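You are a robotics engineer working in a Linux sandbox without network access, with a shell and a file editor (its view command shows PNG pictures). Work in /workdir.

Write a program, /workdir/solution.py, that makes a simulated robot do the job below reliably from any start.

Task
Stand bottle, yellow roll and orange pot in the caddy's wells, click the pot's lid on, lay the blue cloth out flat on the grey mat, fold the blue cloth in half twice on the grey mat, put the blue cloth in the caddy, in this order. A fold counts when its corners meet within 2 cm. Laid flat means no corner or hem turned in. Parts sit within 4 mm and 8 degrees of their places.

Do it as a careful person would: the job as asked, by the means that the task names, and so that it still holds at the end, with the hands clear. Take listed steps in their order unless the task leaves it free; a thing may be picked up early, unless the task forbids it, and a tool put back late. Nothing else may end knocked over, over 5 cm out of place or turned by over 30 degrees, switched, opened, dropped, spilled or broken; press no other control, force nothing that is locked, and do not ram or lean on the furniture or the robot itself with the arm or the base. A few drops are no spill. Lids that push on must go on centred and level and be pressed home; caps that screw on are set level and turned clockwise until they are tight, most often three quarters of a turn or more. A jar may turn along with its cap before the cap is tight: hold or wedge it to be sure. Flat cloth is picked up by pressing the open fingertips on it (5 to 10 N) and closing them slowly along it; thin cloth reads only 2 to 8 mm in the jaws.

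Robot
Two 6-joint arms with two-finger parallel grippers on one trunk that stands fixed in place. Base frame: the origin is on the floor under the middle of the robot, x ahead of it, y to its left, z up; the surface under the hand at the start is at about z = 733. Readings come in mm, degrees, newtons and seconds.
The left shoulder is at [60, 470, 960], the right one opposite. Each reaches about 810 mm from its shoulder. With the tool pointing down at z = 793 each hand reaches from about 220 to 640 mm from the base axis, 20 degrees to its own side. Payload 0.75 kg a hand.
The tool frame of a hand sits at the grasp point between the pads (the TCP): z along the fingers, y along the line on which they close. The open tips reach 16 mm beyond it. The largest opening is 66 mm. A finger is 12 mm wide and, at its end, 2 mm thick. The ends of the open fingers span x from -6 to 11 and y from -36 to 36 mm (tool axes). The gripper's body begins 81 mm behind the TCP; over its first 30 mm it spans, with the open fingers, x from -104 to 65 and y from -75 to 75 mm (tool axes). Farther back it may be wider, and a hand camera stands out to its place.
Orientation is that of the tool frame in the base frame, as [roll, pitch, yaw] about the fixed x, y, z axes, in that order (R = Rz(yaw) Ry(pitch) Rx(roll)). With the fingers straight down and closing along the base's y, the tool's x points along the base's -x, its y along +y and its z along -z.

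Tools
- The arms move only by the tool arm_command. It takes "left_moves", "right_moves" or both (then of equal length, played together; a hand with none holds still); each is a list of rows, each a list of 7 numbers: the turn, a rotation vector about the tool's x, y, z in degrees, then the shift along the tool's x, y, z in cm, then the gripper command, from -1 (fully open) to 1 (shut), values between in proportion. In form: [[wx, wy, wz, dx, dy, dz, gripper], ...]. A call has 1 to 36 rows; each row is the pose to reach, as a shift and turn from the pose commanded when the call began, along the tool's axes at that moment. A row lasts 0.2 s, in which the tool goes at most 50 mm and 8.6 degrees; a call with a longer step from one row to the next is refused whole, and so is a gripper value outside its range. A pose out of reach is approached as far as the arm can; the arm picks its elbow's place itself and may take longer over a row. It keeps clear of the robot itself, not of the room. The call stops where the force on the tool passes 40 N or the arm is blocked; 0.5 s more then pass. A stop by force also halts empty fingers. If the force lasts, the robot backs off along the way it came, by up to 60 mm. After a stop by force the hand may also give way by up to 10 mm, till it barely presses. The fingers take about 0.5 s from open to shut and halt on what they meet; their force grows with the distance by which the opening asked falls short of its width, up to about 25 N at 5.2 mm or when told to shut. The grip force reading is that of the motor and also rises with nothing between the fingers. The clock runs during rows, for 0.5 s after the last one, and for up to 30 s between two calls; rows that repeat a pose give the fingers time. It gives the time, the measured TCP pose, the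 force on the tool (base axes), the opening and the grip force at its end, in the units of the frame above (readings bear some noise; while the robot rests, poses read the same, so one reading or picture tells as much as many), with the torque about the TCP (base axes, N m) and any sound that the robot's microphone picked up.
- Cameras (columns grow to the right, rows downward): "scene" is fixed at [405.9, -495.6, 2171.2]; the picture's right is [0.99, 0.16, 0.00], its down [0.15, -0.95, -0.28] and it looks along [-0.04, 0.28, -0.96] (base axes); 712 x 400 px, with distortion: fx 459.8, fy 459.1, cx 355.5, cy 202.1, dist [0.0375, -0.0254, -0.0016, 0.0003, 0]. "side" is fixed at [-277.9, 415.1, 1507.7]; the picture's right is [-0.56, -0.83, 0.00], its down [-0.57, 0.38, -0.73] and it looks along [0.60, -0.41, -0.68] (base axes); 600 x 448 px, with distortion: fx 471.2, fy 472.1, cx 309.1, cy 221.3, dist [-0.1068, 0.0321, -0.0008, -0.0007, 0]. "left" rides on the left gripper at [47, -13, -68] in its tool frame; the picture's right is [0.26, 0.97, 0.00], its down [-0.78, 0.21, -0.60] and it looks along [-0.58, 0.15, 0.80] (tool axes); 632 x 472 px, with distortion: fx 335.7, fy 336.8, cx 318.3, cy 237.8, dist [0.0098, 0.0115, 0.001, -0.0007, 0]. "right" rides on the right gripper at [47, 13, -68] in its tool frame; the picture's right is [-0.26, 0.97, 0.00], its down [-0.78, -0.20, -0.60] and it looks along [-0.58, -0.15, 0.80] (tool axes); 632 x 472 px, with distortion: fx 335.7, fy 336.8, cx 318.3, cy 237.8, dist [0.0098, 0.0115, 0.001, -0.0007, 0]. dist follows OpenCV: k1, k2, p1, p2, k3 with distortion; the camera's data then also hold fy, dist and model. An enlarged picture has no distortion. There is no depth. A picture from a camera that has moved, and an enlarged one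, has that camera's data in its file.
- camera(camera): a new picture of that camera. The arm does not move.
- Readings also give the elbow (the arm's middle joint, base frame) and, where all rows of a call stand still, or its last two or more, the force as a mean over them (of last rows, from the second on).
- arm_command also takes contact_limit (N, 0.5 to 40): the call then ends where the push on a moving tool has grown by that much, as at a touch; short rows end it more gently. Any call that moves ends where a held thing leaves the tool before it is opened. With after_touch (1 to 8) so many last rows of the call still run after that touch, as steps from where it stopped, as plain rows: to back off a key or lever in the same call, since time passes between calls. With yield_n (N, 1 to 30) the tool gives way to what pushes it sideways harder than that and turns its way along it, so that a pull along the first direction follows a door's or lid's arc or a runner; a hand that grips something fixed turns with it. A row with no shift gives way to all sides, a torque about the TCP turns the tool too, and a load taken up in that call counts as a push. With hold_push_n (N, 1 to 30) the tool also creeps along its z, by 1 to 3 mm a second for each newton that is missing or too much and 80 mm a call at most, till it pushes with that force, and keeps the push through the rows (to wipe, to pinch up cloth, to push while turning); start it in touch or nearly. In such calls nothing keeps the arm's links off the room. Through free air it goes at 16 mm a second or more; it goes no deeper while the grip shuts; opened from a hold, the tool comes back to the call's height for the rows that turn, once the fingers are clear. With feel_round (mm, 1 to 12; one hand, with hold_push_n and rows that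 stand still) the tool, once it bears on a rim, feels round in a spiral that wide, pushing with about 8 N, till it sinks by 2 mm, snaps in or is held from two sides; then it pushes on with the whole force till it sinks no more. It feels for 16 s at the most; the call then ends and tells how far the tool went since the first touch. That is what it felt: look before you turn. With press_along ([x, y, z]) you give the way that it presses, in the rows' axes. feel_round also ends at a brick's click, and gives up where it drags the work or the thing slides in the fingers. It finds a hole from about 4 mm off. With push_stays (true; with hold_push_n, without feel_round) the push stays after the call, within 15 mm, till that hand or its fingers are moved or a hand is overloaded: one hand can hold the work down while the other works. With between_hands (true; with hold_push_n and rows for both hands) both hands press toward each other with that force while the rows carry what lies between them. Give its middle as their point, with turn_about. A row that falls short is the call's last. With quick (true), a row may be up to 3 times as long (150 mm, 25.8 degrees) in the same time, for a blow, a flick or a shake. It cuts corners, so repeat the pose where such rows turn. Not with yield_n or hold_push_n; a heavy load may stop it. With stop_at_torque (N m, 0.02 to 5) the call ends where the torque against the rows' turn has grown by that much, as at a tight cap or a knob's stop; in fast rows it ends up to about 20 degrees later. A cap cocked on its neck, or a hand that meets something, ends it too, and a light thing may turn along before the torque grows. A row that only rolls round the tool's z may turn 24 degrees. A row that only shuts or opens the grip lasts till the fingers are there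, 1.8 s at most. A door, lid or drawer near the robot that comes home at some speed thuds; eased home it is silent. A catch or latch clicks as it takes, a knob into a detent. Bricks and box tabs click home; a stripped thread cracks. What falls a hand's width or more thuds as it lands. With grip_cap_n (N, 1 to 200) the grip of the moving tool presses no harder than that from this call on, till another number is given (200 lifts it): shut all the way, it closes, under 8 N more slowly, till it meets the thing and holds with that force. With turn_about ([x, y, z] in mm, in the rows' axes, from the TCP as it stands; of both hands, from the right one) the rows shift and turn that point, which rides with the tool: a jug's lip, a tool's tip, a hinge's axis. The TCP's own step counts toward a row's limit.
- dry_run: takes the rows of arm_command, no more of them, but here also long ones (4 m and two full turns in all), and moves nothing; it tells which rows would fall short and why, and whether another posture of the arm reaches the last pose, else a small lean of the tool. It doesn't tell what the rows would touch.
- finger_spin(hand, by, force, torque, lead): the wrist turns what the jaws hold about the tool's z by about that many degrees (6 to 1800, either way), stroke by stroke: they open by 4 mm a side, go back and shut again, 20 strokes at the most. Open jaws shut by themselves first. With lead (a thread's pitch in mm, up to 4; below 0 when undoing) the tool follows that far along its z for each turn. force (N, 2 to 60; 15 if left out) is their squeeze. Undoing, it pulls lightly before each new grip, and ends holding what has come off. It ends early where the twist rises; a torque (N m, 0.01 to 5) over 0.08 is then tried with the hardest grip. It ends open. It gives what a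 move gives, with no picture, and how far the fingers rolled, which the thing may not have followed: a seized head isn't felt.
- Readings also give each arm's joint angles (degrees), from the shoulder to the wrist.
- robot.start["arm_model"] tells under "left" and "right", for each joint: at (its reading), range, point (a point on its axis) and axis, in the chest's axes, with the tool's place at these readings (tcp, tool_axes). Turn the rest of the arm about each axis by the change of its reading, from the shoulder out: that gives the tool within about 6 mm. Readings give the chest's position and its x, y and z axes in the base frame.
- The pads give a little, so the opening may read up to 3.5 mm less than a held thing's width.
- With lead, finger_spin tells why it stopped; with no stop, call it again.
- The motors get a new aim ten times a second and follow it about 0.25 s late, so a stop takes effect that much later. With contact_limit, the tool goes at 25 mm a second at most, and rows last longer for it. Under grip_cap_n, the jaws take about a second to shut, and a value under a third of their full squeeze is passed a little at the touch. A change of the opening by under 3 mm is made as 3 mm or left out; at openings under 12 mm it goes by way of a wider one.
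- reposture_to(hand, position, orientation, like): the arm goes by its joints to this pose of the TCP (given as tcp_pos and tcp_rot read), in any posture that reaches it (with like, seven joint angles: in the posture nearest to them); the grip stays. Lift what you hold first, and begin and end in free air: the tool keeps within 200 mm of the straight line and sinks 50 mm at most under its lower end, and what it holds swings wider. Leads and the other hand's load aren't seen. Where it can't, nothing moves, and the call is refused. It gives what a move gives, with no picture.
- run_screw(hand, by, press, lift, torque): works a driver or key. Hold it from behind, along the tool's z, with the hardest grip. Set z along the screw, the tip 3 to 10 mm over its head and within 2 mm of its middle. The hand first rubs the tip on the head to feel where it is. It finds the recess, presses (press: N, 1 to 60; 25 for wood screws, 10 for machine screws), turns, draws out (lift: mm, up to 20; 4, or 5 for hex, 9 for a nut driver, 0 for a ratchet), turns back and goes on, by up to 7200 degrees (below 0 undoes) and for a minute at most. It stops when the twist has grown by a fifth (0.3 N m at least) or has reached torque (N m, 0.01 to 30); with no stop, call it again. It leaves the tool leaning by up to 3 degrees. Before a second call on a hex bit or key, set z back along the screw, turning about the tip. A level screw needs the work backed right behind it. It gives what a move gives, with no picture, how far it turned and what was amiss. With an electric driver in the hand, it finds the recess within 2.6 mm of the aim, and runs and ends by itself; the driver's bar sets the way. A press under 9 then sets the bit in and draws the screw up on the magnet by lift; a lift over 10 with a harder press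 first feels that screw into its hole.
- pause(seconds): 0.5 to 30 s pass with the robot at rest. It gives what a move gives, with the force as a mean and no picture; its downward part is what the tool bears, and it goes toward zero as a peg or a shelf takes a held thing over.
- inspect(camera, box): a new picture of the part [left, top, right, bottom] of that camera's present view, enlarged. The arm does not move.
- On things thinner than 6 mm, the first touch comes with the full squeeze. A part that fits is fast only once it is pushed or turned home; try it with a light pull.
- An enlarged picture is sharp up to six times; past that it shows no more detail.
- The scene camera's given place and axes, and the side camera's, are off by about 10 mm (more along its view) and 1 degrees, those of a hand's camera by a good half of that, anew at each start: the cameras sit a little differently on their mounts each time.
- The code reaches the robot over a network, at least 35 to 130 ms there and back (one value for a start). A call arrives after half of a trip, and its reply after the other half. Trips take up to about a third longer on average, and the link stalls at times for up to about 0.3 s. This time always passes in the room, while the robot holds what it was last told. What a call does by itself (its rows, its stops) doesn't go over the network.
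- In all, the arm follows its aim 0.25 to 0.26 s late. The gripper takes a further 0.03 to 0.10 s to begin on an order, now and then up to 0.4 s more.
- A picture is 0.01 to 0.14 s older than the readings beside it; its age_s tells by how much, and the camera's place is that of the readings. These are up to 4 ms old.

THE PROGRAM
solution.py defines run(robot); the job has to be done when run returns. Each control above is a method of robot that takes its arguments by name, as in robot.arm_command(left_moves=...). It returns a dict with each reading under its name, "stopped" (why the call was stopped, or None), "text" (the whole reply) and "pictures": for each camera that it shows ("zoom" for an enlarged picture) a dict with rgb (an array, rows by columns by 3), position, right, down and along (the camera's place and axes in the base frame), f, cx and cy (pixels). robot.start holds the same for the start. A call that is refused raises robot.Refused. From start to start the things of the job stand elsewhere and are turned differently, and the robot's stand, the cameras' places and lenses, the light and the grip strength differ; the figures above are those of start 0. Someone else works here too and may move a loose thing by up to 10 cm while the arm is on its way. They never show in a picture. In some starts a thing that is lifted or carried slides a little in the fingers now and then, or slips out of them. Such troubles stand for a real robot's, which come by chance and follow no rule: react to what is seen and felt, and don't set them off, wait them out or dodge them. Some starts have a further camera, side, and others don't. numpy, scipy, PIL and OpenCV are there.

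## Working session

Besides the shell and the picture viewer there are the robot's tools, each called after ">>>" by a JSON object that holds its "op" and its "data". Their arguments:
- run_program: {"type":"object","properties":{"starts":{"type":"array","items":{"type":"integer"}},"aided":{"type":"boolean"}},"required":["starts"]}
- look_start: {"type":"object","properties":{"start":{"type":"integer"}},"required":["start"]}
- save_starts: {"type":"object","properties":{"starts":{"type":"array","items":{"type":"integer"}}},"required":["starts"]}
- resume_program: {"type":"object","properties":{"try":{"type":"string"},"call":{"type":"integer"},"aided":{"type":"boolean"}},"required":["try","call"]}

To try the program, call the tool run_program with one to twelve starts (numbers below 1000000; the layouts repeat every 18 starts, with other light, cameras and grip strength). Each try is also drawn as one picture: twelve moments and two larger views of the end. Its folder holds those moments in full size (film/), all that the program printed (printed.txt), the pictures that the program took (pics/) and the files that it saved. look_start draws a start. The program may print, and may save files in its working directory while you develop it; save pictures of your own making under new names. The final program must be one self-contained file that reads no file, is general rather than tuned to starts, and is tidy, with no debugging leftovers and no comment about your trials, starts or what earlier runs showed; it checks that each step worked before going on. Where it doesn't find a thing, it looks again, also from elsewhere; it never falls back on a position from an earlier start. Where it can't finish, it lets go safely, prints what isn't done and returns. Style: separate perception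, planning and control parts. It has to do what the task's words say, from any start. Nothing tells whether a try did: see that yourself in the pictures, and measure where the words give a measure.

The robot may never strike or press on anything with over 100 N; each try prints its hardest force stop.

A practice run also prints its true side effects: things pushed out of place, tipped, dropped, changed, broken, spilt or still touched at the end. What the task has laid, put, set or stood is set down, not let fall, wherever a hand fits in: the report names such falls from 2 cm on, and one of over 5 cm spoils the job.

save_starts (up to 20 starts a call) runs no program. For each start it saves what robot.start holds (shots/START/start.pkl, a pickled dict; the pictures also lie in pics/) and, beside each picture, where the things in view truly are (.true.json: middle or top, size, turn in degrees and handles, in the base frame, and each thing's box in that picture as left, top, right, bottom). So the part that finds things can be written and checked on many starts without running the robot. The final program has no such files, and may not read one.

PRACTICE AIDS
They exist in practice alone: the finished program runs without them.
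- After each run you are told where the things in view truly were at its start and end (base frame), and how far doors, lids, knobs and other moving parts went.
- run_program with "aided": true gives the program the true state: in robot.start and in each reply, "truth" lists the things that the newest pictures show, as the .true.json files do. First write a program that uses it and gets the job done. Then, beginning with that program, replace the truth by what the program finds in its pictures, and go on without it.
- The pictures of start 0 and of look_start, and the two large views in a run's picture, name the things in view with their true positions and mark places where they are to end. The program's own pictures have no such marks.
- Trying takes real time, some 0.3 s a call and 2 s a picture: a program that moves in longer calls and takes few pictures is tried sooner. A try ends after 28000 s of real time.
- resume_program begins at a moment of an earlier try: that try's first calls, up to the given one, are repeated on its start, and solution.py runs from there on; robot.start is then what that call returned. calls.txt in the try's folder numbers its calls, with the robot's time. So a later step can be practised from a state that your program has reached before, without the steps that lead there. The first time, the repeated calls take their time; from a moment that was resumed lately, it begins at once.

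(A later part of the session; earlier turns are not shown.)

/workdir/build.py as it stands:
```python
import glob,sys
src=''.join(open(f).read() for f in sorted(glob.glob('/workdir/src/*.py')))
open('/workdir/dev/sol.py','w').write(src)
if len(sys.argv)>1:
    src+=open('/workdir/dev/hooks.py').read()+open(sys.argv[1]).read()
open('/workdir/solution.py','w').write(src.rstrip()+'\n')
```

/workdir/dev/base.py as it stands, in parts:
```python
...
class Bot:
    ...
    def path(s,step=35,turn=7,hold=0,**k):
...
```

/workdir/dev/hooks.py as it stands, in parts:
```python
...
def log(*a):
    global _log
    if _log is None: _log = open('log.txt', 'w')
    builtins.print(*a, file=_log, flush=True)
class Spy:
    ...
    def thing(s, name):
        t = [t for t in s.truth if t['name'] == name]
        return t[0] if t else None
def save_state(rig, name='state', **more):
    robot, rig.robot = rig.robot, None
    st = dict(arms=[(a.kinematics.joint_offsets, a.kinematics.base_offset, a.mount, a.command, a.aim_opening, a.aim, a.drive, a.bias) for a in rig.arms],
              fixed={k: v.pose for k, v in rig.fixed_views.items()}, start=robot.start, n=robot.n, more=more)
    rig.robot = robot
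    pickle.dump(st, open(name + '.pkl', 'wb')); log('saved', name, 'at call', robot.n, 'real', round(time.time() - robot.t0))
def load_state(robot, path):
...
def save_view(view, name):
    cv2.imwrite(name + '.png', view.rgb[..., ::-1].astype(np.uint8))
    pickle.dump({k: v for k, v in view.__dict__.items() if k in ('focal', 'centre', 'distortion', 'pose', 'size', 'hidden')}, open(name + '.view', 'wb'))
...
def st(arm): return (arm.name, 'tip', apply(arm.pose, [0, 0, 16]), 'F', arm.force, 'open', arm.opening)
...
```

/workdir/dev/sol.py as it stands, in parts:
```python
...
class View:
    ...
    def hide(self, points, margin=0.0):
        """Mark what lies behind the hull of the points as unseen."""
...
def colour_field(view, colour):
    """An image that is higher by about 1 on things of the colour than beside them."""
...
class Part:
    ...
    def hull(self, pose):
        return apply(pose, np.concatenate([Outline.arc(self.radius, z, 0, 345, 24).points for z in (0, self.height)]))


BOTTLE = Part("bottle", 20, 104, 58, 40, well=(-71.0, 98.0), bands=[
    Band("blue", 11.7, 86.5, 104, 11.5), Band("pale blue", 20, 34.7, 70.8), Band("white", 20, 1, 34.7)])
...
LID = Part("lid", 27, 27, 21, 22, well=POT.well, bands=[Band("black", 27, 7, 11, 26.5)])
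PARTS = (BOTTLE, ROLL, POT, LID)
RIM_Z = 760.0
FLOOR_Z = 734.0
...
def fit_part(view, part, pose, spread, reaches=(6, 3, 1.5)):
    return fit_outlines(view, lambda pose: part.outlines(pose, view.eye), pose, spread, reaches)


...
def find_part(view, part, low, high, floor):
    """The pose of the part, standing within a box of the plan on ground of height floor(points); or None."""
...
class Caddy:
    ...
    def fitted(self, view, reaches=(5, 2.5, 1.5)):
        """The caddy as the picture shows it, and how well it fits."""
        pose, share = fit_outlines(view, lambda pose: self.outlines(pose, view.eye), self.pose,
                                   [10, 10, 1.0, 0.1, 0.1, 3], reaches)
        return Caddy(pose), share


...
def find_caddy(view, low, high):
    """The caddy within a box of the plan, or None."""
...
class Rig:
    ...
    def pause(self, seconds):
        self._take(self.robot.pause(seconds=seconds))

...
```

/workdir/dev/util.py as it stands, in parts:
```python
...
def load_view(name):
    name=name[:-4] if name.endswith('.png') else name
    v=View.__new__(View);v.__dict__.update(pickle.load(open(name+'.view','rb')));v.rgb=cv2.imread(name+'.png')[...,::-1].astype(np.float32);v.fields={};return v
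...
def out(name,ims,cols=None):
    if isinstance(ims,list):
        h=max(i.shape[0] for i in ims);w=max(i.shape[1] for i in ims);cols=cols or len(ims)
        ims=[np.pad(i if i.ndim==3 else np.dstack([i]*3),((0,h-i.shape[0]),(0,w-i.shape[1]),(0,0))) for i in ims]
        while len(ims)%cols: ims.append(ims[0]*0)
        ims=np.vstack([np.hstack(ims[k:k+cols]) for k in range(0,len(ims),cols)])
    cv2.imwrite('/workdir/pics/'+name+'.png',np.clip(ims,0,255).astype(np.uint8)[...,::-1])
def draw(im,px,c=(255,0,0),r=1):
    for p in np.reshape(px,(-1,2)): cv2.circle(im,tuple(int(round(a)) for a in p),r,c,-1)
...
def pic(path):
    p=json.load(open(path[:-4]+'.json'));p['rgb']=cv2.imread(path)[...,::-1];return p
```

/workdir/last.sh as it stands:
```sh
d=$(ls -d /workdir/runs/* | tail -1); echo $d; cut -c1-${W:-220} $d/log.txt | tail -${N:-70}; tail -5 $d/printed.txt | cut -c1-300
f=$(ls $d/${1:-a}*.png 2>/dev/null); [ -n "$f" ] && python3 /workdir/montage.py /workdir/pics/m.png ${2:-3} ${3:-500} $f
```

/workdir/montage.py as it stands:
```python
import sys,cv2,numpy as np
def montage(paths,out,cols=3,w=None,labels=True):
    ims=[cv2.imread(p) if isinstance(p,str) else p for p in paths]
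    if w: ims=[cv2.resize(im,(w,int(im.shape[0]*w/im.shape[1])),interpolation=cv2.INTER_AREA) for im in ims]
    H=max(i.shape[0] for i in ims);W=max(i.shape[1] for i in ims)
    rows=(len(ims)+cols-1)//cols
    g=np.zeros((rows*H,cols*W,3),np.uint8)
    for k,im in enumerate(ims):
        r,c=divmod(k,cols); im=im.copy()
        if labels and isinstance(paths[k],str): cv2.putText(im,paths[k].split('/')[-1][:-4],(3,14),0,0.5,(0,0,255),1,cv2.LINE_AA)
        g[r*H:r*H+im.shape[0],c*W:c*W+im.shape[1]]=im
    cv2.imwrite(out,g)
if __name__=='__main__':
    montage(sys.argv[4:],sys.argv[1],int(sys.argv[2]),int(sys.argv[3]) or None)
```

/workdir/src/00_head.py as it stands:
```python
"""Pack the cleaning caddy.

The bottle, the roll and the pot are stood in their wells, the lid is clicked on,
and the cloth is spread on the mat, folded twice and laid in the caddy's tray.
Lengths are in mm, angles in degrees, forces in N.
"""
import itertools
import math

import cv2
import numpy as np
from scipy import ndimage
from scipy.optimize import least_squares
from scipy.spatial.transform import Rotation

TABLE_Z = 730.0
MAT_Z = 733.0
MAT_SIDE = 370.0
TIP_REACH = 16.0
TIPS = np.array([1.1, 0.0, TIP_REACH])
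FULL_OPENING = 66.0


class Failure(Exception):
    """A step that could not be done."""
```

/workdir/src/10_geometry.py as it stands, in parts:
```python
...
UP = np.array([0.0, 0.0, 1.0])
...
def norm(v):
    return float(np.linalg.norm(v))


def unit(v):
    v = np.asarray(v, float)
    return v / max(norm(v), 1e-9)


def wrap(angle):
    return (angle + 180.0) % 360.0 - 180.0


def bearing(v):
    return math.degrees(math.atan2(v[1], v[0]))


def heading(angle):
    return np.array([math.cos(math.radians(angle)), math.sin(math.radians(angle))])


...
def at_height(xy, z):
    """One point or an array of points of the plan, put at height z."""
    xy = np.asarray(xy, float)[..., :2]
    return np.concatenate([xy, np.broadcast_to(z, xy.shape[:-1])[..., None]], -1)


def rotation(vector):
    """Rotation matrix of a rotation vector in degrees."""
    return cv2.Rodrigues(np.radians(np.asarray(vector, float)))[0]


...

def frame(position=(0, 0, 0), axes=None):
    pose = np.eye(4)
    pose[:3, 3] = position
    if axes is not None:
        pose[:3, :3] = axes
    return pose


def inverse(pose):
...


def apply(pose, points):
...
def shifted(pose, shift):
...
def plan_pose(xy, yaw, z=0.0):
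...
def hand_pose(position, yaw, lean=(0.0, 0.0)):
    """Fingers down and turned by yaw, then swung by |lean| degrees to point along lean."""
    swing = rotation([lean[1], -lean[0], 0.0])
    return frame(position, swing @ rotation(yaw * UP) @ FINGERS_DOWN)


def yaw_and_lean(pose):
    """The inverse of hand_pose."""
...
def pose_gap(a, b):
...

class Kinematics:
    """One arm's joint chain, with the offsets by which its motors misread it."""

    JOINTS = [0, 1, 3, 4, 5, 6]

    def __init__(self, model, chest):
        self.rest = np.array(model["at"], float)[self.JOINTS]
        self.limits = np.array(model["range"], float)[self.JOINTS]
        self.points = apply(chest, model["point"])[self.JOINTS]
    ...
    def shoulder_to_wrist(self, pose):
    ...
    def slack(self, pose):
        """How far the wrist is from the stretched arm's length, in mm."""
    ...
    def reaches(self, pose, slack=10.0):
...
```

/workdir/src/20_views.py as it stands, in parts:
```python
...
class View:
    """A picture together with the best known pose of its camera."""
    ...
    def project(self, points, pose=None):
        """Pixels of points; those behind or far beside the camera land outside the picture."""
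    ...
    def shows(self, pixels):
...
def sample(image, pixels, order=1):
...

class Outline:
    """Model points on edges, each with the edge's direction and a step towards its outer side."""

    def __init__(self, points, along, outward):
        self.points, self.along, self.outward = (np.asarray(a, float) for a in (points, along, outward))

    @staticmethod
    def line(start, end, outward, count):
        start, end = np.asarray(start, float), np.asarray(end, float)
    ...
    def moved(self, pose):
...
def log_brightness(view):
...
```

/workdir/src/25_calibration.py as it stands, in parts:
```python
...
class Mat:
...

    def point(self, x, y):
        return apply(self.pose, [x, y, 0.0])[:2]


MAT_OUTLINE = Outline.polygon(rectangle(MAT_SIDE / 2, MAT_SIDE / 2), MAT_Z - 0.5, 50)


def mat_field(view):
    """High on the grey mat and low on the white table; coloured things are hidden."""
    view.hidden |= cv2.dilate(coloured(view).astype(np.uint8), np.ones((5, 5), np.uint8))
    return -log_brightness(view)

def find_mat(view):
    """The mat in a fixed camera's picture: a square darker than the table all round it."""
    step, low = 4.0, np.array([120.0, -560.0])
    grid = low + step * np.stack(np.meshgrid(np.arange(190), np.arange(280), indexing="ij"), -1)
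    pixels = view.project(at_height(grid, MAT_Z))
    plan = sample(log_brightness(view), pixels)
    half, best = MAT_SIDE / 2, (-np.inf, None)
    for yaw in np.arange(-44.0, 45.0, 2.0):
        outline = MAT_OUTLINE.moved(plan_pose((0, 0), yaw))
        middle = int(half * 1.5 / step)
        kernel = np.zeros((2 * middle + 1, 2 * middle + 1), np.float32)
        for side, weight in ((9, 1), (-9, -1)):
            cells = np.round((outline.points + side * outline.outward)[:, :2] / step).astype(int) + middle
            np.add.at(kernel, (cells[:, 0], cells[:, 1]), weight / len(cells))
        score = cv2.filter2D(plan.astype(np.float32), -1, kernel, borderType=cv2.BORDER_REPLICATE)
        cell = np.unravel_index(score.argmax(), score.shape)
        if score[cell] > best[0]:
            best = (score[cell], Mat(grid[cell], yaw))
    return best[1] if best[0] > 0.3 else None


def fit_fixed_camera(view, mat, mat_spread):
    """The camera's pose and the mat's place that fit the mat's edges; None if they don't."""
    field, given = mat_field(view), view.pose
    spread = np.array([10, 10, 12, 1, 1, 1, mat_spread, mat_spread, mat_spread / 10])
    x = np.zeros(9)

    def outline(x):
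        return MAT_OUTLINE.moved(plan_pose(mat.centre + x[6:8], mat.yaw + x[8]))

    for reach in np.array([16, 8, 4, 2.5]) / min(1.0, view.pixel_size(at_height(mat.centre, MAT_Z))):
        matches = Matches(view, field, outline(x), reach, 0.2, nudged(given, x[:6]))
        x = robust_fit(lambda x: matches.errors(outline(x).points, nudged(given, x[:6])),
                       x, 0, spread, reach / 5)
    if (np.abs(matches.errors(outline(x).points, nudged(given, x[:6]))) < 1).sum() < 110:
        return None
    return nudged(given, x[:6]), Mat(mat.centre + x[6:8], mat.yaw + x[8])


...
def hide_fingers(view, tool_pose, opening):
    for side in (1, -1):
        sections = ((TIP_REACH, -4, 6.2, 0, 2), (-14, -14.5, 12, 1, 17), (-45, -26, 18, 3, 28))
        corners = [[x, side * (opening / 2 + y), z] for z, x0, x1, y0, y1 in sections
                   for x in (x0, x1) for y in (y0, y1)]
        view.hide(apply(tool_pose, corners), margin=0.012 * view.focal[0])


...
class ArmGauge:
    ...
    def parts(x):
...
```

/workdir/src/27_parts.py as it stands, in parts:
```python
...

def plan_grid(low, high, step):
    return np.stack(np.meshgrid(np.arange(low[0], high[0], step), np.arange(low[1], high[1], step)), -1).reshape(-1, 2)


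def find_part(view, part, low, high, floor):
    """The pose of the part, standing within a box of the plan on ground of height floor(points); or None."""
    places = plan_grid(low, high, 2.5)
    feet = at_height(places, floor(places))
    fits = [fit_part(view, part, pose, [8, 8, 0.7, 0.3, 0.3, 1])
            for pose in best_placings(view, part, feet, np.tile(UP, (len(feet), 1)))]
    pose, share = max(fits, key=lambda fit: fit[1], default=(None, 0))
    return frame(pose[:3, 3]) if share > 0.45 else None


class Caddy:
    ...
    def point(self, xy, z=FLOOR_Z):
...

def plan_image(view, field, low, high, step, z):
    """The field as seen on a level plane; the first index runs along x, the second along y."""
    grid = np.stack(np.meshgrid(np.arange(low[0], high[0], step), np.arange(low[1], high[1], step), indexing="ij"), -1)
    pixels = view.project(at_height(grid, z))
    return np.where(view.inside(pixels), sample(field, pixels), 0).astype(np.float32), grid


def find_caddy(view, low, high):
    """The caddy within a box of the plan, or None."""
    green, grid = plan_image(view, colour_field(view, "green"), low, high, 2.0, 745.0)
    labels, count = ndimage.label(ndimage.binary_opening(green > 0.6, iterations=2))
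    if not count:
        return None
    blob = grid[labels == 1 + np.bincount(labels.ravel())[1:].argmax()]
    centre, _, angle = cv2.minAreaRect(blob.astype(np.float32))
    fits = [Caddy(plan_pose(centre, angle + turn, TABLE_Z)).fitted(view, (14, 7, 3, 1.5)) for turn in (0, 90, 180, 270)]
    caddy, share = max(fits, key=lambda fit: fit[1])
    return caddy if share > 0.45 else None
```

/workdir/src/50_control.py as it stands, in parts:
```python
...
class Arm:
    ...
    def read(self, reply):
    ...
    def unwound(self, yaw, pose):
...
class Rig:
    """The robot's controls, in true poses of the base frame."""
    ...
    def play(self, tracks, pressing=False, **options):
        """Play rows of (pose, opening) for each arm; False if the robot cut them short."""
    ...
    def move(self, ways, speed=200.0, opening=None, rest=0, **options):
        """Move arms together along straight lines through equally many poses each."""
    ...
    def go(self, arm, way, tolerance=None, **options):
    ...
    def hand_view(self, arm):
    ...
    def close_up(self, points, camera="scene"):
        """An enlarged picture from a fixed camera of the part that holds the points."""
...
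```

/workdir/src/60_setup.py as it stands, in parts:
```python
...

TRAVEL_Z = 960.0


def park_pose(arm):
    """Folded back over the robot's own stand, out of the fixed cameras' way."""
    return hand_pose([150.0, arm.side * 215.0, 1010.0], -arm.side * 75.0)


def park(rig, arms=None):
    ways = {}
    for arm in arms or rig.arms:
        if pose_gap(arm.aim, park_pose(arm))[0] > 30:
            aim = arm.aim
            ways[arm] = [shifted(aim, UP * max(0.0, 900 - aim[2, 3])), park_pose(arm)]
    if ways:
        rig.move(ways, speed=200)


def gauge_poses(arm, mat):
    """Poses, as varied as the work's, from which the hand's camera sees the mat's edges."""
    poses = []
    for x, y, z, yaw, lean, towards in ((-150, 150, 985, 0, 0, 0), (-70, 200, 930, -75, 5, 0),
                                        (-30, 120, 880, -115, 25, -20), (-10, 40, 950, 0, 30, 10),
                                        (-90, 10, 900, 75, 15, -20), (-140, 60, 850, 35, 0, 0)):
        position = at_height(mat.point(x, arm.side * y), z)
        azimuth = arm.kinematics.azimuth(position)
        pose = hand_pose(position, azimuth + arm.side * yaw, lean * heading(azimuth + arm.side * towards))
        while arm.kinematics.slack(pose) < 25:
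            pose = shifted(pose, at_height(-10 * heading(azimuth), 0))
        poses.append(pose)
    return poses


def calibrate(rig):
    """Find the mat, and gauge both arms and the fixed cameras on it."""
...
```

```bash
cd /workdir; python3 - <<'E'
s=open('src/25_calibration.py').read()
a=s.index('def find_mat');b=s.index('def fit_fixed_camera')
s=s[:a]+'''def find_mat(view):
    """The mat in a fixed camera's picture: a square darker than the table along all its sides."""
    step, middle = 4.0, 72
    plan, grid = plan_image(view, log_brightness(view), (120, -560), (880, 560), step, MAT_Z, np.nan)
    plan = np.nan_to_num(plan, nan=float(np.nanmedian(plan)))
    best = (0.2, None)
    for yaw in np.arange(-44.0, 45.0, 2.0):
        outline, contrasts = MAT_OUTLINE.moved(plan_pose((0, 0), yaw)), []
        for points, outward in zip(np.split(outline.points, 4), np.split(outline.outward, 4)):
            kernel = np.zeros((2 * middle + 1, 2 * middle + 1), np.float32)
            for sign in (1, -1):
                cells = np.round((points + 9 * sign * outward)[:, :2] / step).astype(int) + middle
                np.add.at(kernel, (cells[:, 0], cells[:, 1]), sign / len(cells))
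            contrasts.append(cv2.filter2D(plan, -1, kernel, borderType=cv2.BORDER_REPLICATE))
        score = 0.8 * np.min(contrasts, 0) + 0.2 * np.mean(contrasts, 0)
        cell = np.unravel_index(score.argmax(), score.shape)
        if score[cell] > best[0]:
            best = (score[cell], Mat(grid[cell], yaw))
    return best[1]


'''+s[b:]
s=s.replace('''    def point(self, x, y):
        return apply(self.pose, [x, y, 0.0])[:2]
''','''    def point(self, x, y):
        return apply(self.pose, [x, y, 0.0])[:2]

    def local(self, xy):
        return apply(inverse(self.pose), at_height(xy, 0.0))[..., :2]

    def floor(self, xy):
        """The height of the table or the mat at points of the plan."""
        return np.where(np.abs(self.local(xy)).max(-1) < MAT_SIDE / 2, MAT_Z, TABLE_Z)
''')
open('src/25_calibration.py','w').write(s)
s=open('src/27_parts.py').read()
a=s.index('def plan_image');b=s.index('def find_caddy');s=s[:a]+s[b:]
a=s.index('def plan_grid');b=s.index('def find_part');s=s[:a]+s[b:]
s=s.replace("places = plan_grid(low, high, 2.5)","places = plan_grid(low, high, 2.5).reshape(-1, 2)")
open('src/27_parts.py','w').write(s)
s=open('src/10_geometry.py').read()
s=s.replace('class Kinematics:','''def plan_grid(low, high, step):
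    """Points of the plan; the first index runs along x, the second along y."""
    return np.stack(np.meshgrid(np.arange(low[0], high[0], step), np.arange(low[1], high[1], step), indexing="ij"), -1)


class Kinematics:''')
open('src/10_geometry.py','w').write(s)
s=open('src/20_views.py').read()
s=s.replace('class Outline:','''def plan_image(view, field, low, high, step, z, unseen=0.0):
    """The field as it shows on a level plane, and the points of the plan that it is taken at."""
    grid = plan_grid(low, high, step)
    pixels = view.project(at_height(grid, z))
    return np.where(view.shows(pixels), sample(field, pixels), unseen).astype(np.float32), grid


class Outline:''')
open('src/20_views.py','w').write(s)
E
python3 build.py; python3 - <<'E'
import sys; sys.path.insert(0,'/workdir/dev')
from util import *
import time
for f in['runs/015_start1/pics/036_zoom.png']+sorted(glob.glob('runs/015_start*/pics/002_scene.png'))+sorted(glob.glob('runs/015_start[15]*/pics/03[678]_zoom.png')):
    v=View(pic(f));t=time.time();m=find_mat(v);print(f,m.centre,m.yaw,round(time.time()-t,1))
for s in range(18):
    v=View(pic('shots/%d/pics/000_scene.png'%s));m=find_mat(v);print(s,m and (m.centre,m.yaw),end='; ')
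E
python3 dev/t1.py | tail -5; sed -n '/def move/,$p' src/50_control.py | head -50
```

```text
runs/015_start1/pics/036_zoom.png [476.  36.] 0.0 0.9
runs/015_start1/pics/002_scene.png [476.  36.] 0.0 0.8
runs/015_start16/pics/002_scene.png [508. -20.] 0.0 0.8
runs/015_start5/pics/002_scene.png [480.  24.] 0.0 0.8
runs/015_start1/pics/036_zoom.png [476.  36.] 0.0 0.8
runs/015_start16/pics/036_zoom.png [508. -20.] -2.0 0.8
runs/015_start16/pics/037_zoom.png [524. -20.] 0.0 0.8
runs/015_start5/pics/036_zoom.png [480.  28.] 0.0 0.8
runs/015_start5/pics/037_zoom.png [476.  48.] 0.0 0.8
0 (array([424.,  28.]), -2.0); 1 (array([476.,  32.]), 0.0); 2 (array([468.,  24.]), 0.0); 3 (array([480.,  32.]), -2.0); 4 (array([412., -76.]), -2.0); 5 (array([480.,  24.]), 0.0); 6 (array([476.,  44.]), 0.0); 7 (array([500.,  28.]), 0.0); 8 (array([480.,  44.]), 2.0); 9 (array([452.,  28.]), -4.0); 10 (array([408., -44.]), -2.0); 11 (array([476.,  36.]), 0.0); 12 (array([408., -24.]), 0.0); 13 (array([464., -12.]), 2.0); 14 (array([460.,  36.]), 0.0); 15 (array([488.,  24.]), 0.0); 16 (array([508., -20.]), -2.0); 17 (array([492.,  36.]), 2.0); runs/005_start8/ bottle [ 1.5 -2.4] 729.4 0.68 0.27
runs/005_start8/ roll [ 2.7 -3. ] 730.0 0.89 0.11
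runs/005_start8/ pot [ 2.6 -4.4] 729.4 0.91 0.15
runs/005_start8/ lid [ 0.4 -6.1] 730.1 0.78 0.17
caddy [0.5 3.3] 723.1476290225345 0.09694992076753983 0.9047619047619048 0.36014366149902344
    def move(self, ways, speed=200.0, opening=None, rest=0, **options):
        """Move arms together along straight lines through equally many poses each."""
        ways = {arm: [arm.aim] + (way if isinstance(way, list) else [way]) for arm, way in ways.items()}
        tracks = {arm: [] for arm in ways}
        for leg in range(len(next(iter(ways.values()))) - 1):
            rows = 1
            for arm, way in ways.items():
                start, end = way[leg], way[leg + 1]
                quarters = [arm.between(start, end, share) for share in np.linspace(0, 1, 5)]
                distance, angle = 4 * np.max([pose_gap(a, b) for a, b in zip(quarters, quarters[1:])], 0)
                rows = max(rows, math.ceil(distance / (0.2 * speed)), math.ceil(angle / 7.0))
            for arm, way in ways.items():
                width = arm.aim_opening if opening is None else opening
                tracks[arm] += [(arm.between(way[leg], way[leg + 1], (k + 1) / rows), width) for k in range(rows)]
        return self.play({arm: track + track[-1:] * rest for arm, track in tracks.items()}, **options)

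    def settle(self, goals, tolerance=1.0, tries=4):
        """Work off what friction and sag leave between the tools and their goals."""
        for _ in range(tries):
            ways = {arm: goal for arm, goal in goals.items()
                    if max(np.divide(pose_gap(arm.pose, goal), (1.0, 0.6))) > tolerance}
            if not ways or not self.move(ways, speed=60, rest=2):
                break

    def go(self, arm, way, tolerance=None, **options):
        done = self.move({arm: way}, **options)
        if done and tolerance:
            self.settle({arm: way[-1] if isinstance(way, list) else way}, tolerance)
        return done

    def set_opening(self, arms, opening, rows=1, **options):
        """Bring the jaws to the opening, over so many rows."""
        return self.play({arm: [(arm.aim, width) for width in np.linspace(arm.aim_opening, opening, rows + 1)[1:]]
                          for arm in arms}, **options)

    def pause(self, seconds):
        self._take(self.robot.pause(seconds=seconds))

    def hand_view(self, arm):
        view = View(self.robot.camera(camera=arm.name)["pictures"][arm.name], arm.pose @ arm.mount)
        hide_fingers(view, arm.pose, arm.opening)
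        return view

    def glimpse(self, arm):
        picture = self.robot.camera(camera=arm.name)["pictures"][arm.name]
        return Glimpse(View(picture), arm.read_pose, arm.joints, arm.opening)

    def overview(self, camera="scene"):
        return View(self.robot.camera(camera=camera)["pictures"][camera], self.fixed_views[camera].pose)
```

```bash
cd /workdir; cat > src/40_planning.py <<'E'
# =============================================================================
# Planning: room for the hands
# =============================================================================

PADS = np.array([1.1, 0.0, 8.0])
WALL_BEYOND_MAT = 35.0


def box_points(xs, ys, zs, step):
    axes = [np.linspace(low, high, 1 + math.ceil(abs(high - low) / step)) for low, high in (xs, ys, zs)]
    return np.array(list(itertools.product(*axes)))


HAND_BODY = np.concatenate([box_points((-104, 65), (-75, 75), (-81, -111), 30),
                            box_points((35, 85), (-38, 38), (-56, -81), 25)])


def finger_points(opening):
    return np.array([[x, side * (opening / 2 + y), z] for side in (1, -1)
                     for z, x0, x1, y0, y1 in FINGER_SECTIONS for x in (x0, x1) for y in (y0, y1)])


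class Obstacles:
    """What stands on the table, as upright posts (x, y, radius, top), and the wall behind it."""

    def __init__(self, mat, posts=()):
        self.mat, self.posts = mat, np.array([(0, 0, 0, 0), *posts], float)

    def clearance(self, points):
        beside = np.linalg.norm(points[:, None, :2] - self.posts[:, :2], axis=2) - self.posts[:, 2]
        wall = MAT_SIDE / 2 + WALL_BEYOND_MAT - self.mat.local(points)[:, 0]
        return min(np.maximum(beside, points[:, 2:] - self.posts[:, 3]).min(), wall.min())

    def hand_clearance(self, pose, opening):
        body = apply(pose, HAND_BODY)
        return min(self.clearance(np.concatenate([body, apply(pose, finger_points(opening))])),
                   body[:, 2].min() - MAT_Z)

    def top(self, xy, radius):
        """The highest thing within the radius of each point of the plan."""
        near = np.linalg.norm(xy[..., None, :] - self.posts[:, :2], axis=-1) < self.posts[:, 2] + radius
        return np.where(near, self.posts[:, 3], MAT_Z).max(-1, initial=MAT_Z)

    def low_way(self, start, goal, radius):
        """Points of a way from start to goal that passes over as little as it can, with the heights to clear."""
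        share = np.linspace(0, 1, 13)[:, None]
        vias = plan_grid((270, -460), (620, 470), 25).reshape(-1, 1, 2)
        vias = np.concatenate([[[(start + goal) / 2]], vias])
        ways = np.concatenate([start + share[:-1] * (vias - start), vias + share * (goal - vias)], 1)
        steps = np.linalg.norm(np.diff(ways, axis=1), axis=2)
        ends = np.minimum(np.linalg.norm(ways - start, axis=2), np.linalg.norm(ways - goal, axis=2))
        tops = np.array([self.top(way, radius + np.minimum(4 + 0.5 * end, 26)[:, None]) for way, end in zip(ways, ends)])
        best = (steps * (1 + (tops[:, 1:] - MAT_Z) / 6)).sum(1).argmin()
        return at_height(ways[best], ndimage.maximum_filter1d(tops[best], 5))


def within_reach(arm, pose, slack=8.0):
    """The pose, drawn towards the shoulder if the arm is too short for it."""
    lack = slack - arm.kinematics.slack(pose)
    return shifted(pose, -max(lack, 0.0) * unit(arm.kinematics.shoulder_to_wrist(pose)))


# =============================================================================
# Planning: taking and placing the round parts
# =============================================================================

def part_opening(part):
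    return min(part.grip_width + 24.0, FULL_OPENING)


def upright_grasp(part, foot, yaw, lean):
    pose = hand_pose(foot + part.grip_height * UP, yaw, lean * heading(yaw))
    return shifted(pose, -pose[:3, :3] @ PADS)


def best_yaw(arm, part, foot, lean, obstacles, opening, facing=None):
    """The cost and the yaw of the roomiest hold on the part standing at foot."""
    azimuth, best = arm.kinematics.azimuth(foot), (np.inf, None)
    for yaw in azimuth + np.arange(-150.0, 151.0, 10.0):
        pose = upright_grasp(part, foot, yaw, lean)
        if arm.kinematics.reaches(pose) and arm.kinematics.reaches(shifted(pose, 40 * UP), 4):
            room = obstacles.hand_clearance(pose, opening)
            cost = 0.3 * max(0.0, 22 - room) ** 2 + 0.03 * abs(yaw - azimuth)
            cost += 0.0 if facing is None else 0.08 * abs(wrap(yaw - facing))
            if room > 2 and cost < best[0]:
                best = (cost, yaw)
    return best


def plan_transfer(arm, part, foot, goal, obstacles, facing=None):
    """The hand's yaw for taking the part, its lean, and its yaw at the goal; None if the arm can't do it."""
    best = (np.inf, None)
    for lean in (0, 6, 12, 18, 25, 32):
        if lean < best[0]:
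            taking = best_yaw(arm, part, foot, lean, obstacles, part_opening(part))
            placing = best_yaw(arm, part, goal, lean, obstacles, part.grip_width + 10, facing)
            if lean + taking[0] + placing[0] < best[0]:
                best = (lean + taking[0] + placing[0], (taking[1], lean, placing[1]))
    return best[1]


def relay_spot(mat, obstacles):
    """A free place on the mat that both arms reach."""
    spots = np.array([mat.point(x, y) for x, y in plan_grid((-140, -140), (0, 141), 10).reshape(-1, 2)])
    spots = spots[obstacles.top(spots, 75) == MAT_Z]
    if not len(spots):
        raise Failure("there is no room on the mat to pass a part from hand to hand")
    return at_height(spots[np.linalg.norm(spots - [335, 0], axis=1).argmin()], MAT_Z)


class Hold:
    """A part in a hand."""

    def __init__(self, arm, part, pose):
        self.arm, self.part, self.grip = arm, part, inverse(arm.pose) @ pose
        self.width = arm.opening

    @property
    def pose(self):
        return self.arm.pose @ self.grip

    @property
    def foot(self):
        return self.pose[:3, 3]

    @property
    def lost(self):
        return self.arm.opening < 0.4 * self.part.grip_width

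    def hand_for(self, foot, yaw):
        """The hand's pose that has the part upright with its foot at the point."""
        axes = hand_pose(foot, yaw)[:3, :3]
        axes = swing(axes @ self.grip[:3, 2], UP) @ axes
        return frame(foot - axes @ self.grip[:3, 3], axes)


E
python3 - <<'E'
s=open('/workdir/src/10_geometry.py').read()
s=s.replace('def frame(position','''def swing(start, end):
    """The least rotation that takes one direction to another."""
    axis = np.cross(start, end)
    return rotation(unit(axis) * math.degrees(math.atan2(norm(axis), np.dot(start, end))))


def tilt(pose):
    return math.degrees(math.acos(np.clip(pose[2, 2], -1, 1)))


def frame(position''',1)
s=s.replace('''    swing = rotation([lean[1], -lean[0], 0.0])
    return frame(position, swing @ rotation''','''    return frame(position, rotation([lean[1], -lean[0], 0.0]) @ rotation''')
open('/workdir/src/10_geometry.py','w').write(s)
s=open('/workdir/src/25_calibration.py').read()
s=s.replace('''        sections = ((TIP_REACH, -4, 6.2, 0, 2), (-14, -14.5, 12, 1, 17), (-45, -26, 18, 3, 28))
''','').replace('in sections\n','in FINGER_SECTIONS\n')
open('/workdir/src/25_calibration.py','w').write(s)
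s=open('/workdir/src/00_head.py').read()
s=s.replace('FULL_OPENING = 66.0\n','''FULL_OPENING = 66.0
# Cuts through a finger, in tool axes: z, least and greatest x, least and greatest distance from the jaw's face.
FINGER_SECTIONS = ((TIP_REACH, -4, 6.2, 0, 2), (1, -9.3, 9.1, 0.5, 9.5), (-14, -14.5, 12, 1, 17),
                   (-30, -20.5, 15, 2, 23), (-45, -26, 18, 3, 28))
''')
open('/workdir/src/00_head.py','w').write(s)
s=open('/workdir/src/50_control.py').read()
s=s.replace('''    def set_opening(''','''    def travel(self, goals, height=905.0, **options):
        """Take the tools to their goals over the top of all that stands on the table."""
        ways = {}
        for arm, goal in goals.items():
            ends = [within_reach(arm, shifted(pose, UP * max(0.0, height - pose[2, 3]))) for pose in (arm.aim, goal)]
            ways[arm] = ends + [goal]
        return self.move(ways, **options)

    def set_opening(''')
s=s.replace('''            rows = 1
''','''            rows = 0
''').replace("rows = max(rows, math.ceil(distance / (0.2 * speed)), math.ceil(angle / 7.0))","rows = max(rows, math.ceil(distance / (0.2 * speed) - 1e-6), math.ceil(angle / 7.0 - 1e-3))")
s=s.replace('''        return self.play({arm: track + track[-1:] * rest for arm, track in tracks.items()}, **options)''','''        for arm, way in ways.items():
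            tracks[arm] += [(way[-1], arm.aim_opening if opening is None else opening)] * (rest + (not tracks[arm]))
        return self.play(tracks, **options)''')
open('/workdir/src/50_control.py','w').write(s)
s=open('/workdir/src/60_setup.py').read()
a=s.index('TRAVEL_Z');b=s.index('def park_pose');s=s[:a]+s[b:]
a=s.index('def park(');b=s.index('def gauge_poses')
s=s[:a]+'''def park(rig, arms=None):
    goals = {arm: park_pose(arm) for arm in arms or rig.arms if pose_gap(arm.aim, park_pose(arm))[0] > 30}
    if goals:
        rig.travel(goals)


'''+s[b:]
open('/workdir/src/60_setup.py','w').write(s)
E
cat > src/70_parts.py <<'E'
# =============================================================================
# Control: keeping track of the table
# =============================================================================

class Table:
    """Where the things were last seen."""

    def __init__(self, rig, mat):
        self.rig, self.mat = rig, mat
        self.caddy, self.parts, self.stowed, self.cloth_posts = None, {}, [], []
        far = mat.centre[0] + MAT_SIDE / 2 + WALL_BEYOND_MAT
        self.zones = [((220, mat.centre[1] + y0), (far, mat.centre[1] + y1))
                      for y0, y1 in ((120, 520), (-220, 200), (-620, -140))]

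    def zone_view(self, zone, camera):
        (x0, y0), (x1, y1) = zone
        return self.rig.close_up(box_points((x0, x1), (y0, y1), (TABLE_Z, 830), 1000), camera)

    def survey(self, wanted):
        """With the arms out of the way, find the caddy and the parts that aren't yet in it."""
        park(self.rig)
        self.parts, caddy = {}, None
        for camera in self.rig.fixed_views:
            views = [self.zone_view(zone, camera) for zone in self.zones]
            caddy = caddy or find_caddy(views[2], *self.zones[2]) or find_caddy(views[1], *self.zones[1])
            for part in PARTS:
                for view, zone in zip(views, self.zones):
                    if part not in self.stowed and part not in self.parts:
                        pose = find_part(view, part, *zone, self.mat.floor)
                        if pose is not None:
                            self.parts[part] = pose
            if camera == "scene":
                self.note_cloth(views[0], self.zones[0])
            if caddy and (wanted is None or wanted in self.parts):
                break
        if caddy is None:
            raise Failure("the caddy was not found")
        self.caddy = caddy

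    def note_cloth(self, view, zone):
        blue, grid = plan_image(view, colour_field(view, "blue"), *zone, 5.0, 745.0)
        cloth = ndimage.binary_opening(blue > 0.5, iterations=4)
        self.cloth_posts = [(*xy, 20, 790) for xy in grid[::4, ::4][cloth[::4, ::4]]]

    def obstacles(self, without=None):
        posts = list(self.cloth_posts)
        posts += [(*self.caddy.point(xy)[:2], 16, RIM_Z) for xy in plan_grid((-87, -122), (88, 123), 24.5).reshape(-1, 2)]
        for part in PARTS:
            pose = frame(self.caddy.seat(part)) if part in self.stowed else self.parts.get(part)
            if part is not without and pose is not None:
                top = part.hull(pose)[:, 2].max()
                posts += [(*apply(pose, UP * z)[:2], part.radius, top) for z in np.linspace(0, part.height, 4)]
        return Obstacles(self.mat, posts)

    def refit_caddy(self, view, hold=None):
        """Take the caddy's place from a hand camera's picture; False if that doesn't show it there."""
        for part in self.stowed:
            view.hide(part.hull(frame(self.caddy.seat(part))), margin=4)
        if hold:
            view.hide(hold.part.hull(hold.pose), margin=2)
        caddy, share = self.caddy.fitted(view)
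        if share > 0.45:
            self.caddy = caddy
        return share > 0.45


# =============================================================================
# Control: putting the round parts in the caddy
# =============================================================================

class Mishap(Exception):
    """Something isn't where it was, or has left the hand: look again and go on from there."""


class Stower:
    """Brings the round parts to the caddy: the left hand passes them over the mat to the right one."""

    TRIES = 10
    CARRY_HEIGHT = 14.0

    def __init__(self, rig, table):
        self.rig, self.table = rig, table

    def stow(self, part):
        for _ in range(self.TRIES):
            self.table.survey(part)
            if part not in self.table.parts:
                continue
            try:
                if self._advance(part):
                    self.table.stowed.append(part)
                    return
            except Mishap as mishap:
                print(f"{mishap}; looking again")
        raise Failure(f"the {part.name} could not be put in its place")

    def _advance(self, part):
        """Take the part one stage further; True once it is home."""
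        rig, table = self.rig, self.table
        foot, obstacles = table.parts[part][:3, 3], table.obstacles(part)
        seat = table.caddy.seat(part)
        facing = bearing(table.caddy.point((0, 40)) - seat)
        if table.mat.local(foot)[1] < 100 and plan_transfer(rig.right, part, foot, seat, obstacles, facing):
            hold, yaw = self._take(rig.right, part, seat, facing)
            self._carry(hold, seat + UP * (self._depth(part) - 6), yaw)
            return self._insert(hold, yaw)
        spot = relay_spot(table.mat, obstacles)
        hold, yaw = self._take(rig.left, part, spot)
        self._carry(hold, spot, yaw)
        self._set_down(hold, spot, yaw)
        return False

    @staticmethod
    def _depth(part):
        return 7.0 if part is LID else RIM_Z - FLOOR_Z

    def _take(self, arm, part, goal, facing=None):
        """Look at the part from just above it, then grip it; returns the hold and the hand's yaw for the goal."""
        rig, table = self.rig, self.table
        foot, obstacles, plan = table.parts[part][:3, 3], table.obstacles(part), None
        over = part.height - part.grip_height + 8
        for _ in range(5):
            if plan is None:
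                plan = plan_transfer(arm, part, foot, goal, obstacles, facing)
                if plan is None:
                    raise Mishap(f"the {part.name} is out of this hand's reach")
                hover = shifted(upright_grasp(part, foot, *plan[:2]), (over + 30) * UP)
                rig.travel({arm: within_reach(arm, hover)}, opening=part_opening(part), rest=2)
            seen = find_part(rig.hand_view(arm), part, foot[:2] - 130, foot[:2] + 130, table.mat.floor)
            if seen is None:
                raise Mishap(f"the {part.name} is no longer where it was")
            moved, foot = norm(seen[:2, 3] - foot[:2]), at_height(seen[:2, 3], table.mat.floor(seen[:2, 3]))
            grasp = upright_grasp(part, foot, *plan[:2])
            if moved > 12:
                plan = None
            elif moved < 2.5 and pose_gap(arm.pose, shifted(grasp, (over + 6) * UP))[0] < 4:
                break
            else:
                rig.go(arm, shifted(grasp, (over + 6) * UP), tolerance=1.5, speed=80, rest=1)
        else:
            raise Mishap(f"the hand could not be brought over the {part.name}")
        if not rig.go(arm, shifted(grasp, 8 * UP), speed=80, contact_limit=14):
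            raise Mishap(f"the fingers met something beside the {part.name}")
        rig.go(arm, grasp, speed=40, rest=1)
        rig.set_opening([arm], part.grip_width + 4, rows=2)
        rig.set_opening([arm], 0, pressing=True)
        if abs(arm.opening - part.grip_width) > 5:
            rig.set_opening([arm], part_opening(part))
            raise Mishap(f"the {part.name} was missed")
        grip = inverse(arm.pose) @ frame(foot)
        grip[1, 3] = 0.0
        return Hold(arm, part, arm.pose @ grip), plan[2]

    def _check(self, hold):
        if hold.lost:
            raise Mishap(f"the {hold.part.name} has slipped out of the hand")

    def _look_at(self, hold):
        """A picture from the hand, which also tells how the part now sits in it."""
        self._check(hold)
        view = self.rig.hand_view(hold.arm)
        pose, share = fit_part(view, hold.part, hold.pose, [4, 4, 6, 3, 3, 1], (8, 4, 2, 1))
        if share > 0.35:
            hold.grip = inverse(hold.arm.pose) @ pose
        return view

    def _carry(self, hold, goal, yaw):
        """Carry the part low over the table, round what stands in the way, till it hangs over the goal."""
        arm, part = hold.arm, hold.part
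        start_yaw = arm.unwound(yaw_and_lean(arm.pose)[0], arm.pose)
        way = self.table.obstacles(part).low_way(hold.foot[:2], goal[:2], part.radius)
        way[-5:, 2] = np.maximum(way[-5:, 2], goal[2])
        feet = np.vstack([way, goal])[::1] + UP * self.CARRY_HEIGHT
        yaws = start_yaw + (yaw - start_yaw) * np.clip(np.arange(len(feet)) / 18, 0, 1)
        poses = [within_reach(arm, hold.hand_for(foot, turn), 3) for foot, turn in zip(feet, yaws)]
        self.rig.go(arm, poses, speed=130, rest=1)
        self._check(hold)

    def _set_down(self, hold, spot, yaw):
        self._look_at(hold)
        self.rig.go(hold.arm, hold.hand_for(spot + 6 * UP, yaw), speed=40, rest=1)
        self.rig.go(hold.arm, hold.hand_for(spot - 2 * UP, yaw), speed=25, rest=1, pressing=True)
        self._check(hold)
        self._let_go(hold, part_opening(hold.part))

    def _let_go(self, hold, opening):
        arm, part = hold.arm, hold.part
        self.rig.play({arm: [(arm.aim, width) for width in (part.grip_width - 2, part.grip_width + 4, opening)]},
                      pressing=True)
        clear = shifted(arm.pose, UP * (part.height - part.grip_height + 24))
        self.rig.go(arm, within_reach(arm, clear, 3), speed=60, rest=1)

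    def _align(self, hold, yaw):
        """Bring the part's foot over the mouth of its place, seeing both in one picture."""
        for _ in range(6):
            if not self.table.refit_caddy(self._look_at(hold), hold):
                raise Failure("the caddy is not where it was")
            seat = self.table.caddy.seat(hold.part)
            mouth = seat + UP * (self._depth(hold.part) + 4)
            if norm((hold.foot - mouth)[:2]) < 1.2 and abs(hold.foot[2] - mouth[2]) < 3 and tilt(hold.pose) < 1.5:
                break
            self.rig.go(hold.arm, hold.hand_for(mouth, yaw), tolerance=0.9, speed=40, rest=2)
        return seat

    def _insert(self, hold, yaw):
        rig, arm, part = self.rig, hold.arm, hold.part
        depth = self._depth(part)
        for _ in range(5):
            seat = self._align(hold, yaw)
            rig.go(arm, hold.hand_for(seat + UP * (depth - 9), yaw), speed=20, rest=2, pressing=True)
            self._check(hold)
            print("in", part.name, hold.foot - seat, arm.force)
            if hold.foot[2] < seat[2] + depth - 4:
                break
            rig.go(arm, hold.hand_for(seat + UP * (depth + 7), yaw), speed=40, rest=1)
        rig.go(arm, hold.hand_for(seat - UP * (30 if part is LID else 4), yaw), speed=25, rest=2, pressing=True)
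        print("home", part.name, hold.foot - seat, arm.force, rig.heard)
        rig.go(arm, shifted(arm.pose, -UP), speed=40, pressing=True)
        self._let_go(hold, part.grip_width + 10)
        view = rig.hand_view(arm)
        pose, share = fit_part(view, part, frame(seat), [4, 4, 6, 3, 3, 1], (8, 4, 2, 1))
        print("seen", pose[:3, 3] - seat, tilt(pose), share)
        return True


E
cat >> dev/hooks.py <<'E'
def trace(rig, save=True):
    """log prints and fits, and save every hand view"""
    g = globals(); g['print'] = lambda *a: log(rig.robot.n, *a)
    old = rig.hand_view
    def hv(arm):
        v = old(arm)
        if save: save_view(v, 'h%03d' % rig.robot.n)
        return v
    rig.hand_view = hv
def wrap_log(owner, name, fmt):
    g = globals(); old = g[name] if owner is None else getattr(owner, name)
    def f(*a, **k):
        r = old(*a, **k); t = fmt(r, *a)
        if t is not None: log('     .' + name, *t)
        return r
    if owner is None: g[name] = f
    else: setattr(owner, name, f)
E
cat > dev/e10.py <<'E'
def run(robot):
    robot=Spy(robot);rig=Rig(robot);mat=calibrate(rig);save_state(rig,mat=(mat.centre,mat.yaw));trace(rig);F=[]
    def ff(r,v,o,pose,sp,re):
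        if v.focal[0]<400:
            F.append((robot.n,[(c,s.moved(r[0]).points) for c,s in o(r[0])]));pickle.dump(F,open('fits.pkl','wb'))
            return robot.n,o(pose)[0][0],r[0][:3,3],'d',r[0][:3,3]-pose[:3,3],'tilt %.1f share %.2f'%(tilt(r[0]),r[1])
    wrap_log(None,'fit_outlines',ff)
    table=Table(rig,mat);st=Stower(rig,table)
    for p in PARTS:
        st.stow(p);log(p.name,'done',robot.n,round(time.time()-robot.t0))
    park(rig);save_state(rig,'stowed',mat=(mat.centre,mat.yaw),caddy=table.caddy.pose)
E
python3 build.py dev/e10.py
```

```text
(no output)
```

>>> {"op": "run_program", "data": {"starts": [1], "aided": true}}

```text
start 1: the program crashed; ended at 97 s after 103 calls; force stops 0; side effects: none; picture: runs/016_start1/film.png
truly, at the start (base frame, mm): caddy middle [464.0, -336.0, 745.0], turned 50.0 degrees; small cleaner bottle middle [307.0, 428.0, 782.0], turned 63.0 degrees; bag roll middle [372.0, 295.0, 772.0], turned 105.0 degrees; shard pot middle [396.0, 380.0, 760.0], turned -47.0 degrees; shard pot lid middle [486.0, 284.0, 743.0], turned 111.0 degrees; blue cloth middle [630.0, 314.0, 751.0], its own corners [[656.0, 418.0, 731.0], [650.0, 329.0, 731.0], [580.0, 196.0, 734.0], [553.0, 328.0, 731.0]], 26% lying open; grey mat top [475.0, 29.0, 733.0], turned -90.0 degrees; caddy top [491.0, -358.0, 734.0], turned 50.0 degrees
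truly, at the end (base frame, mm): caddy middle [464.0, -336.0, 745.0], turned 50.0 degrees; small cleaner bottle middle [332.0, 11.0, 752.0], turned 26.0 degrees; bag roll middle [372.0, 295.0, 772.0], turned 105.0 degrees; shard pot middle [396.0, 380.0, 760.0], turned -47.0 degrees; shard pot lid middle [486.0, 284.0, 743.0], turned 111.0 degrees; blue cloth middle [630.0, 314.0, 751.0], its own corners [[656.0, 418.0, 731.0], [650.0, 329.0, 731.0], [580.0, 196.0, 734.0], [553.0, 328.0, 731.0]], 26% lying open; grey mat top [475.0, 29.0, 733.0], turned -90.0 degrees; caddy top [491.0, -358.0, 734.0], turned 50.0 degrees; green tablet carton middle [128.0, -555.0, 738.0], turned -2.0 degrees
Traceback (most recent call last):
  File "solution.py", line 1538, in run
    st.stow(p);log(p.name,'done',robot.n,round(time.time()-robot.t0))
    ~~~~~~~^^^
  File "solution.py", line 1290, in stow
    raise Failure(f"the {part.name} could not be put in its place")
<run_path>.Failure: the bottle could not be put in its place
```

```bash
cd /workdir; N=90 bash last.sh none
```

```text
/workdir/runs/016_start1
saved state at call 30 real 36
     .fit_outlines 35 blue [307.7 429.7 728.4] d [-1.8  1.5 -1.6] tilt 0.1 share 0.49
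     .fit_outlines 37 blue [307.8 429.6 728.1] d [-2.4 -0.1 -1.9] tilt 0.2 share 0.50
     .fit_outlines 44 blue [339.   12.1 730.5] d [-6.4  2.7 -8.9] tilt 6.2 share 0.20
    st.stow(p);log(p.name,'done',robot.n,round(time.time()-robot.t0))
    ~~~~~~~^^^
  File "solution.py", line 1290, in stow
    raise Failure(f"the {part.name} could not be put in its place")
<run_path>.Failure: the bottle could not be put in its place
```

```bash
cd /workdir; cat > dev/hv.py <<'E'
from util import *
d=sorted(glob.glob('/workdir/runs/*'+sys.argv[1]+'*'))[-1];F=pickle.load(open(d+'/fits.pkl','rb')) if os.path.exists(d+'/fits.pkl') else [];ims=[]
for f in sorted(glob.glob(d+'/h*.png')):
    n=int(os.path.basename(f)[1:-4])
    if len(sys.argv)>2 and n not in eval(sys.argv[2]): continue
    v=load_view(f);im=v.rgb.copy()
    for k,sh in F:
        if k==n:
            for c,p in sh: draw(im,v.project(p),(255,0,0) if c not in('green','shade') else (255,0,255),1)
    cv2.putText(im,str(n),(5,25),0,.8,(255,0,0),2);s=float(sys.argv[3]) if len(sys.argv)>3 else .8;ims.append(cv2.resize(im,None,fx=s,fy=s,interpolation=cv2.INTER_AREA))
out('m',ims,min(len(ims),int(2.6/s)))
E
python3 dev/hv.py 016_; sed -n 30,52p runs/016_start1/calls.txt | tr '\n' ';'
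```

```text
30 47.3 s inspect;31 48.1 s inspect;32 48.1 s inspect;33 48.2 s inspect;34 52.3 s arm_command;35 52.3 s camera;36 53.7 s arm_command;37 53.8 s camera;38 56.6 s arm_command;39 57.7 s arm_command;40 58.9 s arm_command;41 60.4 s arm_command;42 68.2 s arm_command;43 69.2 s arm_command;44 69.2 s camera;45 70.5 s arm_command;46 71.7 s arm_command;47 73.0 s arm_command;48 75.0 s arm_command;49 77.6 s arm_command;50 77.6 s inspect;51 77.7 s inspect;52 77.7 s inspect;
```

View /workdir/pics/m.png

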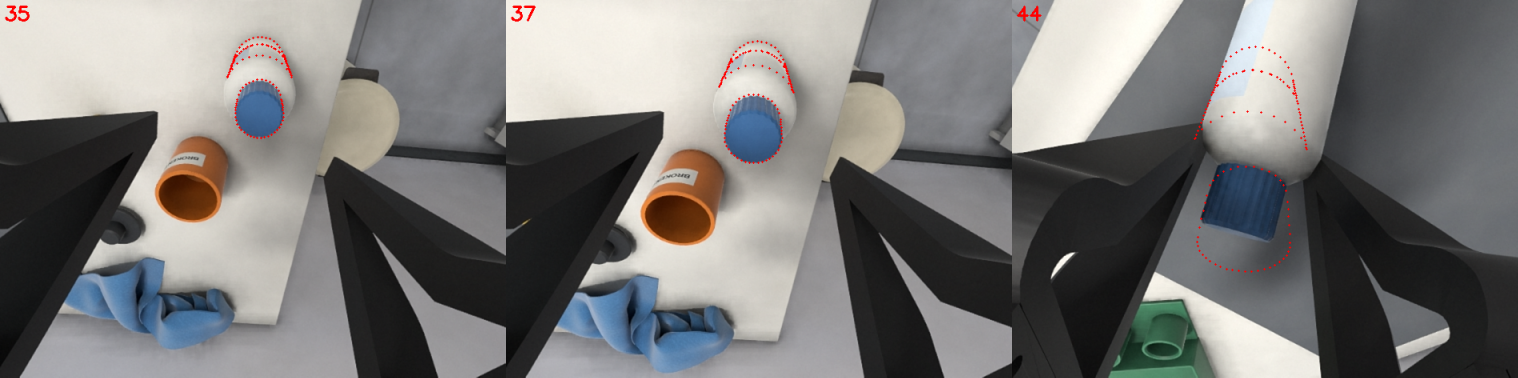

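```bash
cd /workdir; cat > dev/e11.py <<'E'
def run(robot):
    rig,more=load_state(robot,'/workdir/runs/016_start1/state.pkl');mat=Mat(*more['mat']);trace(rig)
    table=Table(rig,mat);st=Stower(rig,table);table.survey(BOTTLE);a=rig.left
    hold,yaw=st._take(a,BOTTLE,np.array([335,0,733.]))
    def rep(tag):
        r=rig.reply;rig.hand_view(a);t=rig.robot.thing('small cleaner bottle');log(tag,r['time'],'open',a.opening,'grip',r['left_grasp_force'],'F',a.force,'tips',a.tips,t['centre'],t['tilt'],'rel',apply(inverse(a.pose),t['centre']))
    rep('shut');rig.pause(1);rep('wait')
    for dz in(14,20,30):
        rig.go(a,shifted(a.aim,UP*dz),speed=100,rest=1);rep('up')
    for i in range(3): rig.pause(2);rep('wait')
    for i in range(5):
        rig.go(a,shifted(a.aim,[0,-60,0]),speed=130,rest=1);rep('side')
E
python3 build.py dev/e11.py
```

```text
(no output)
```

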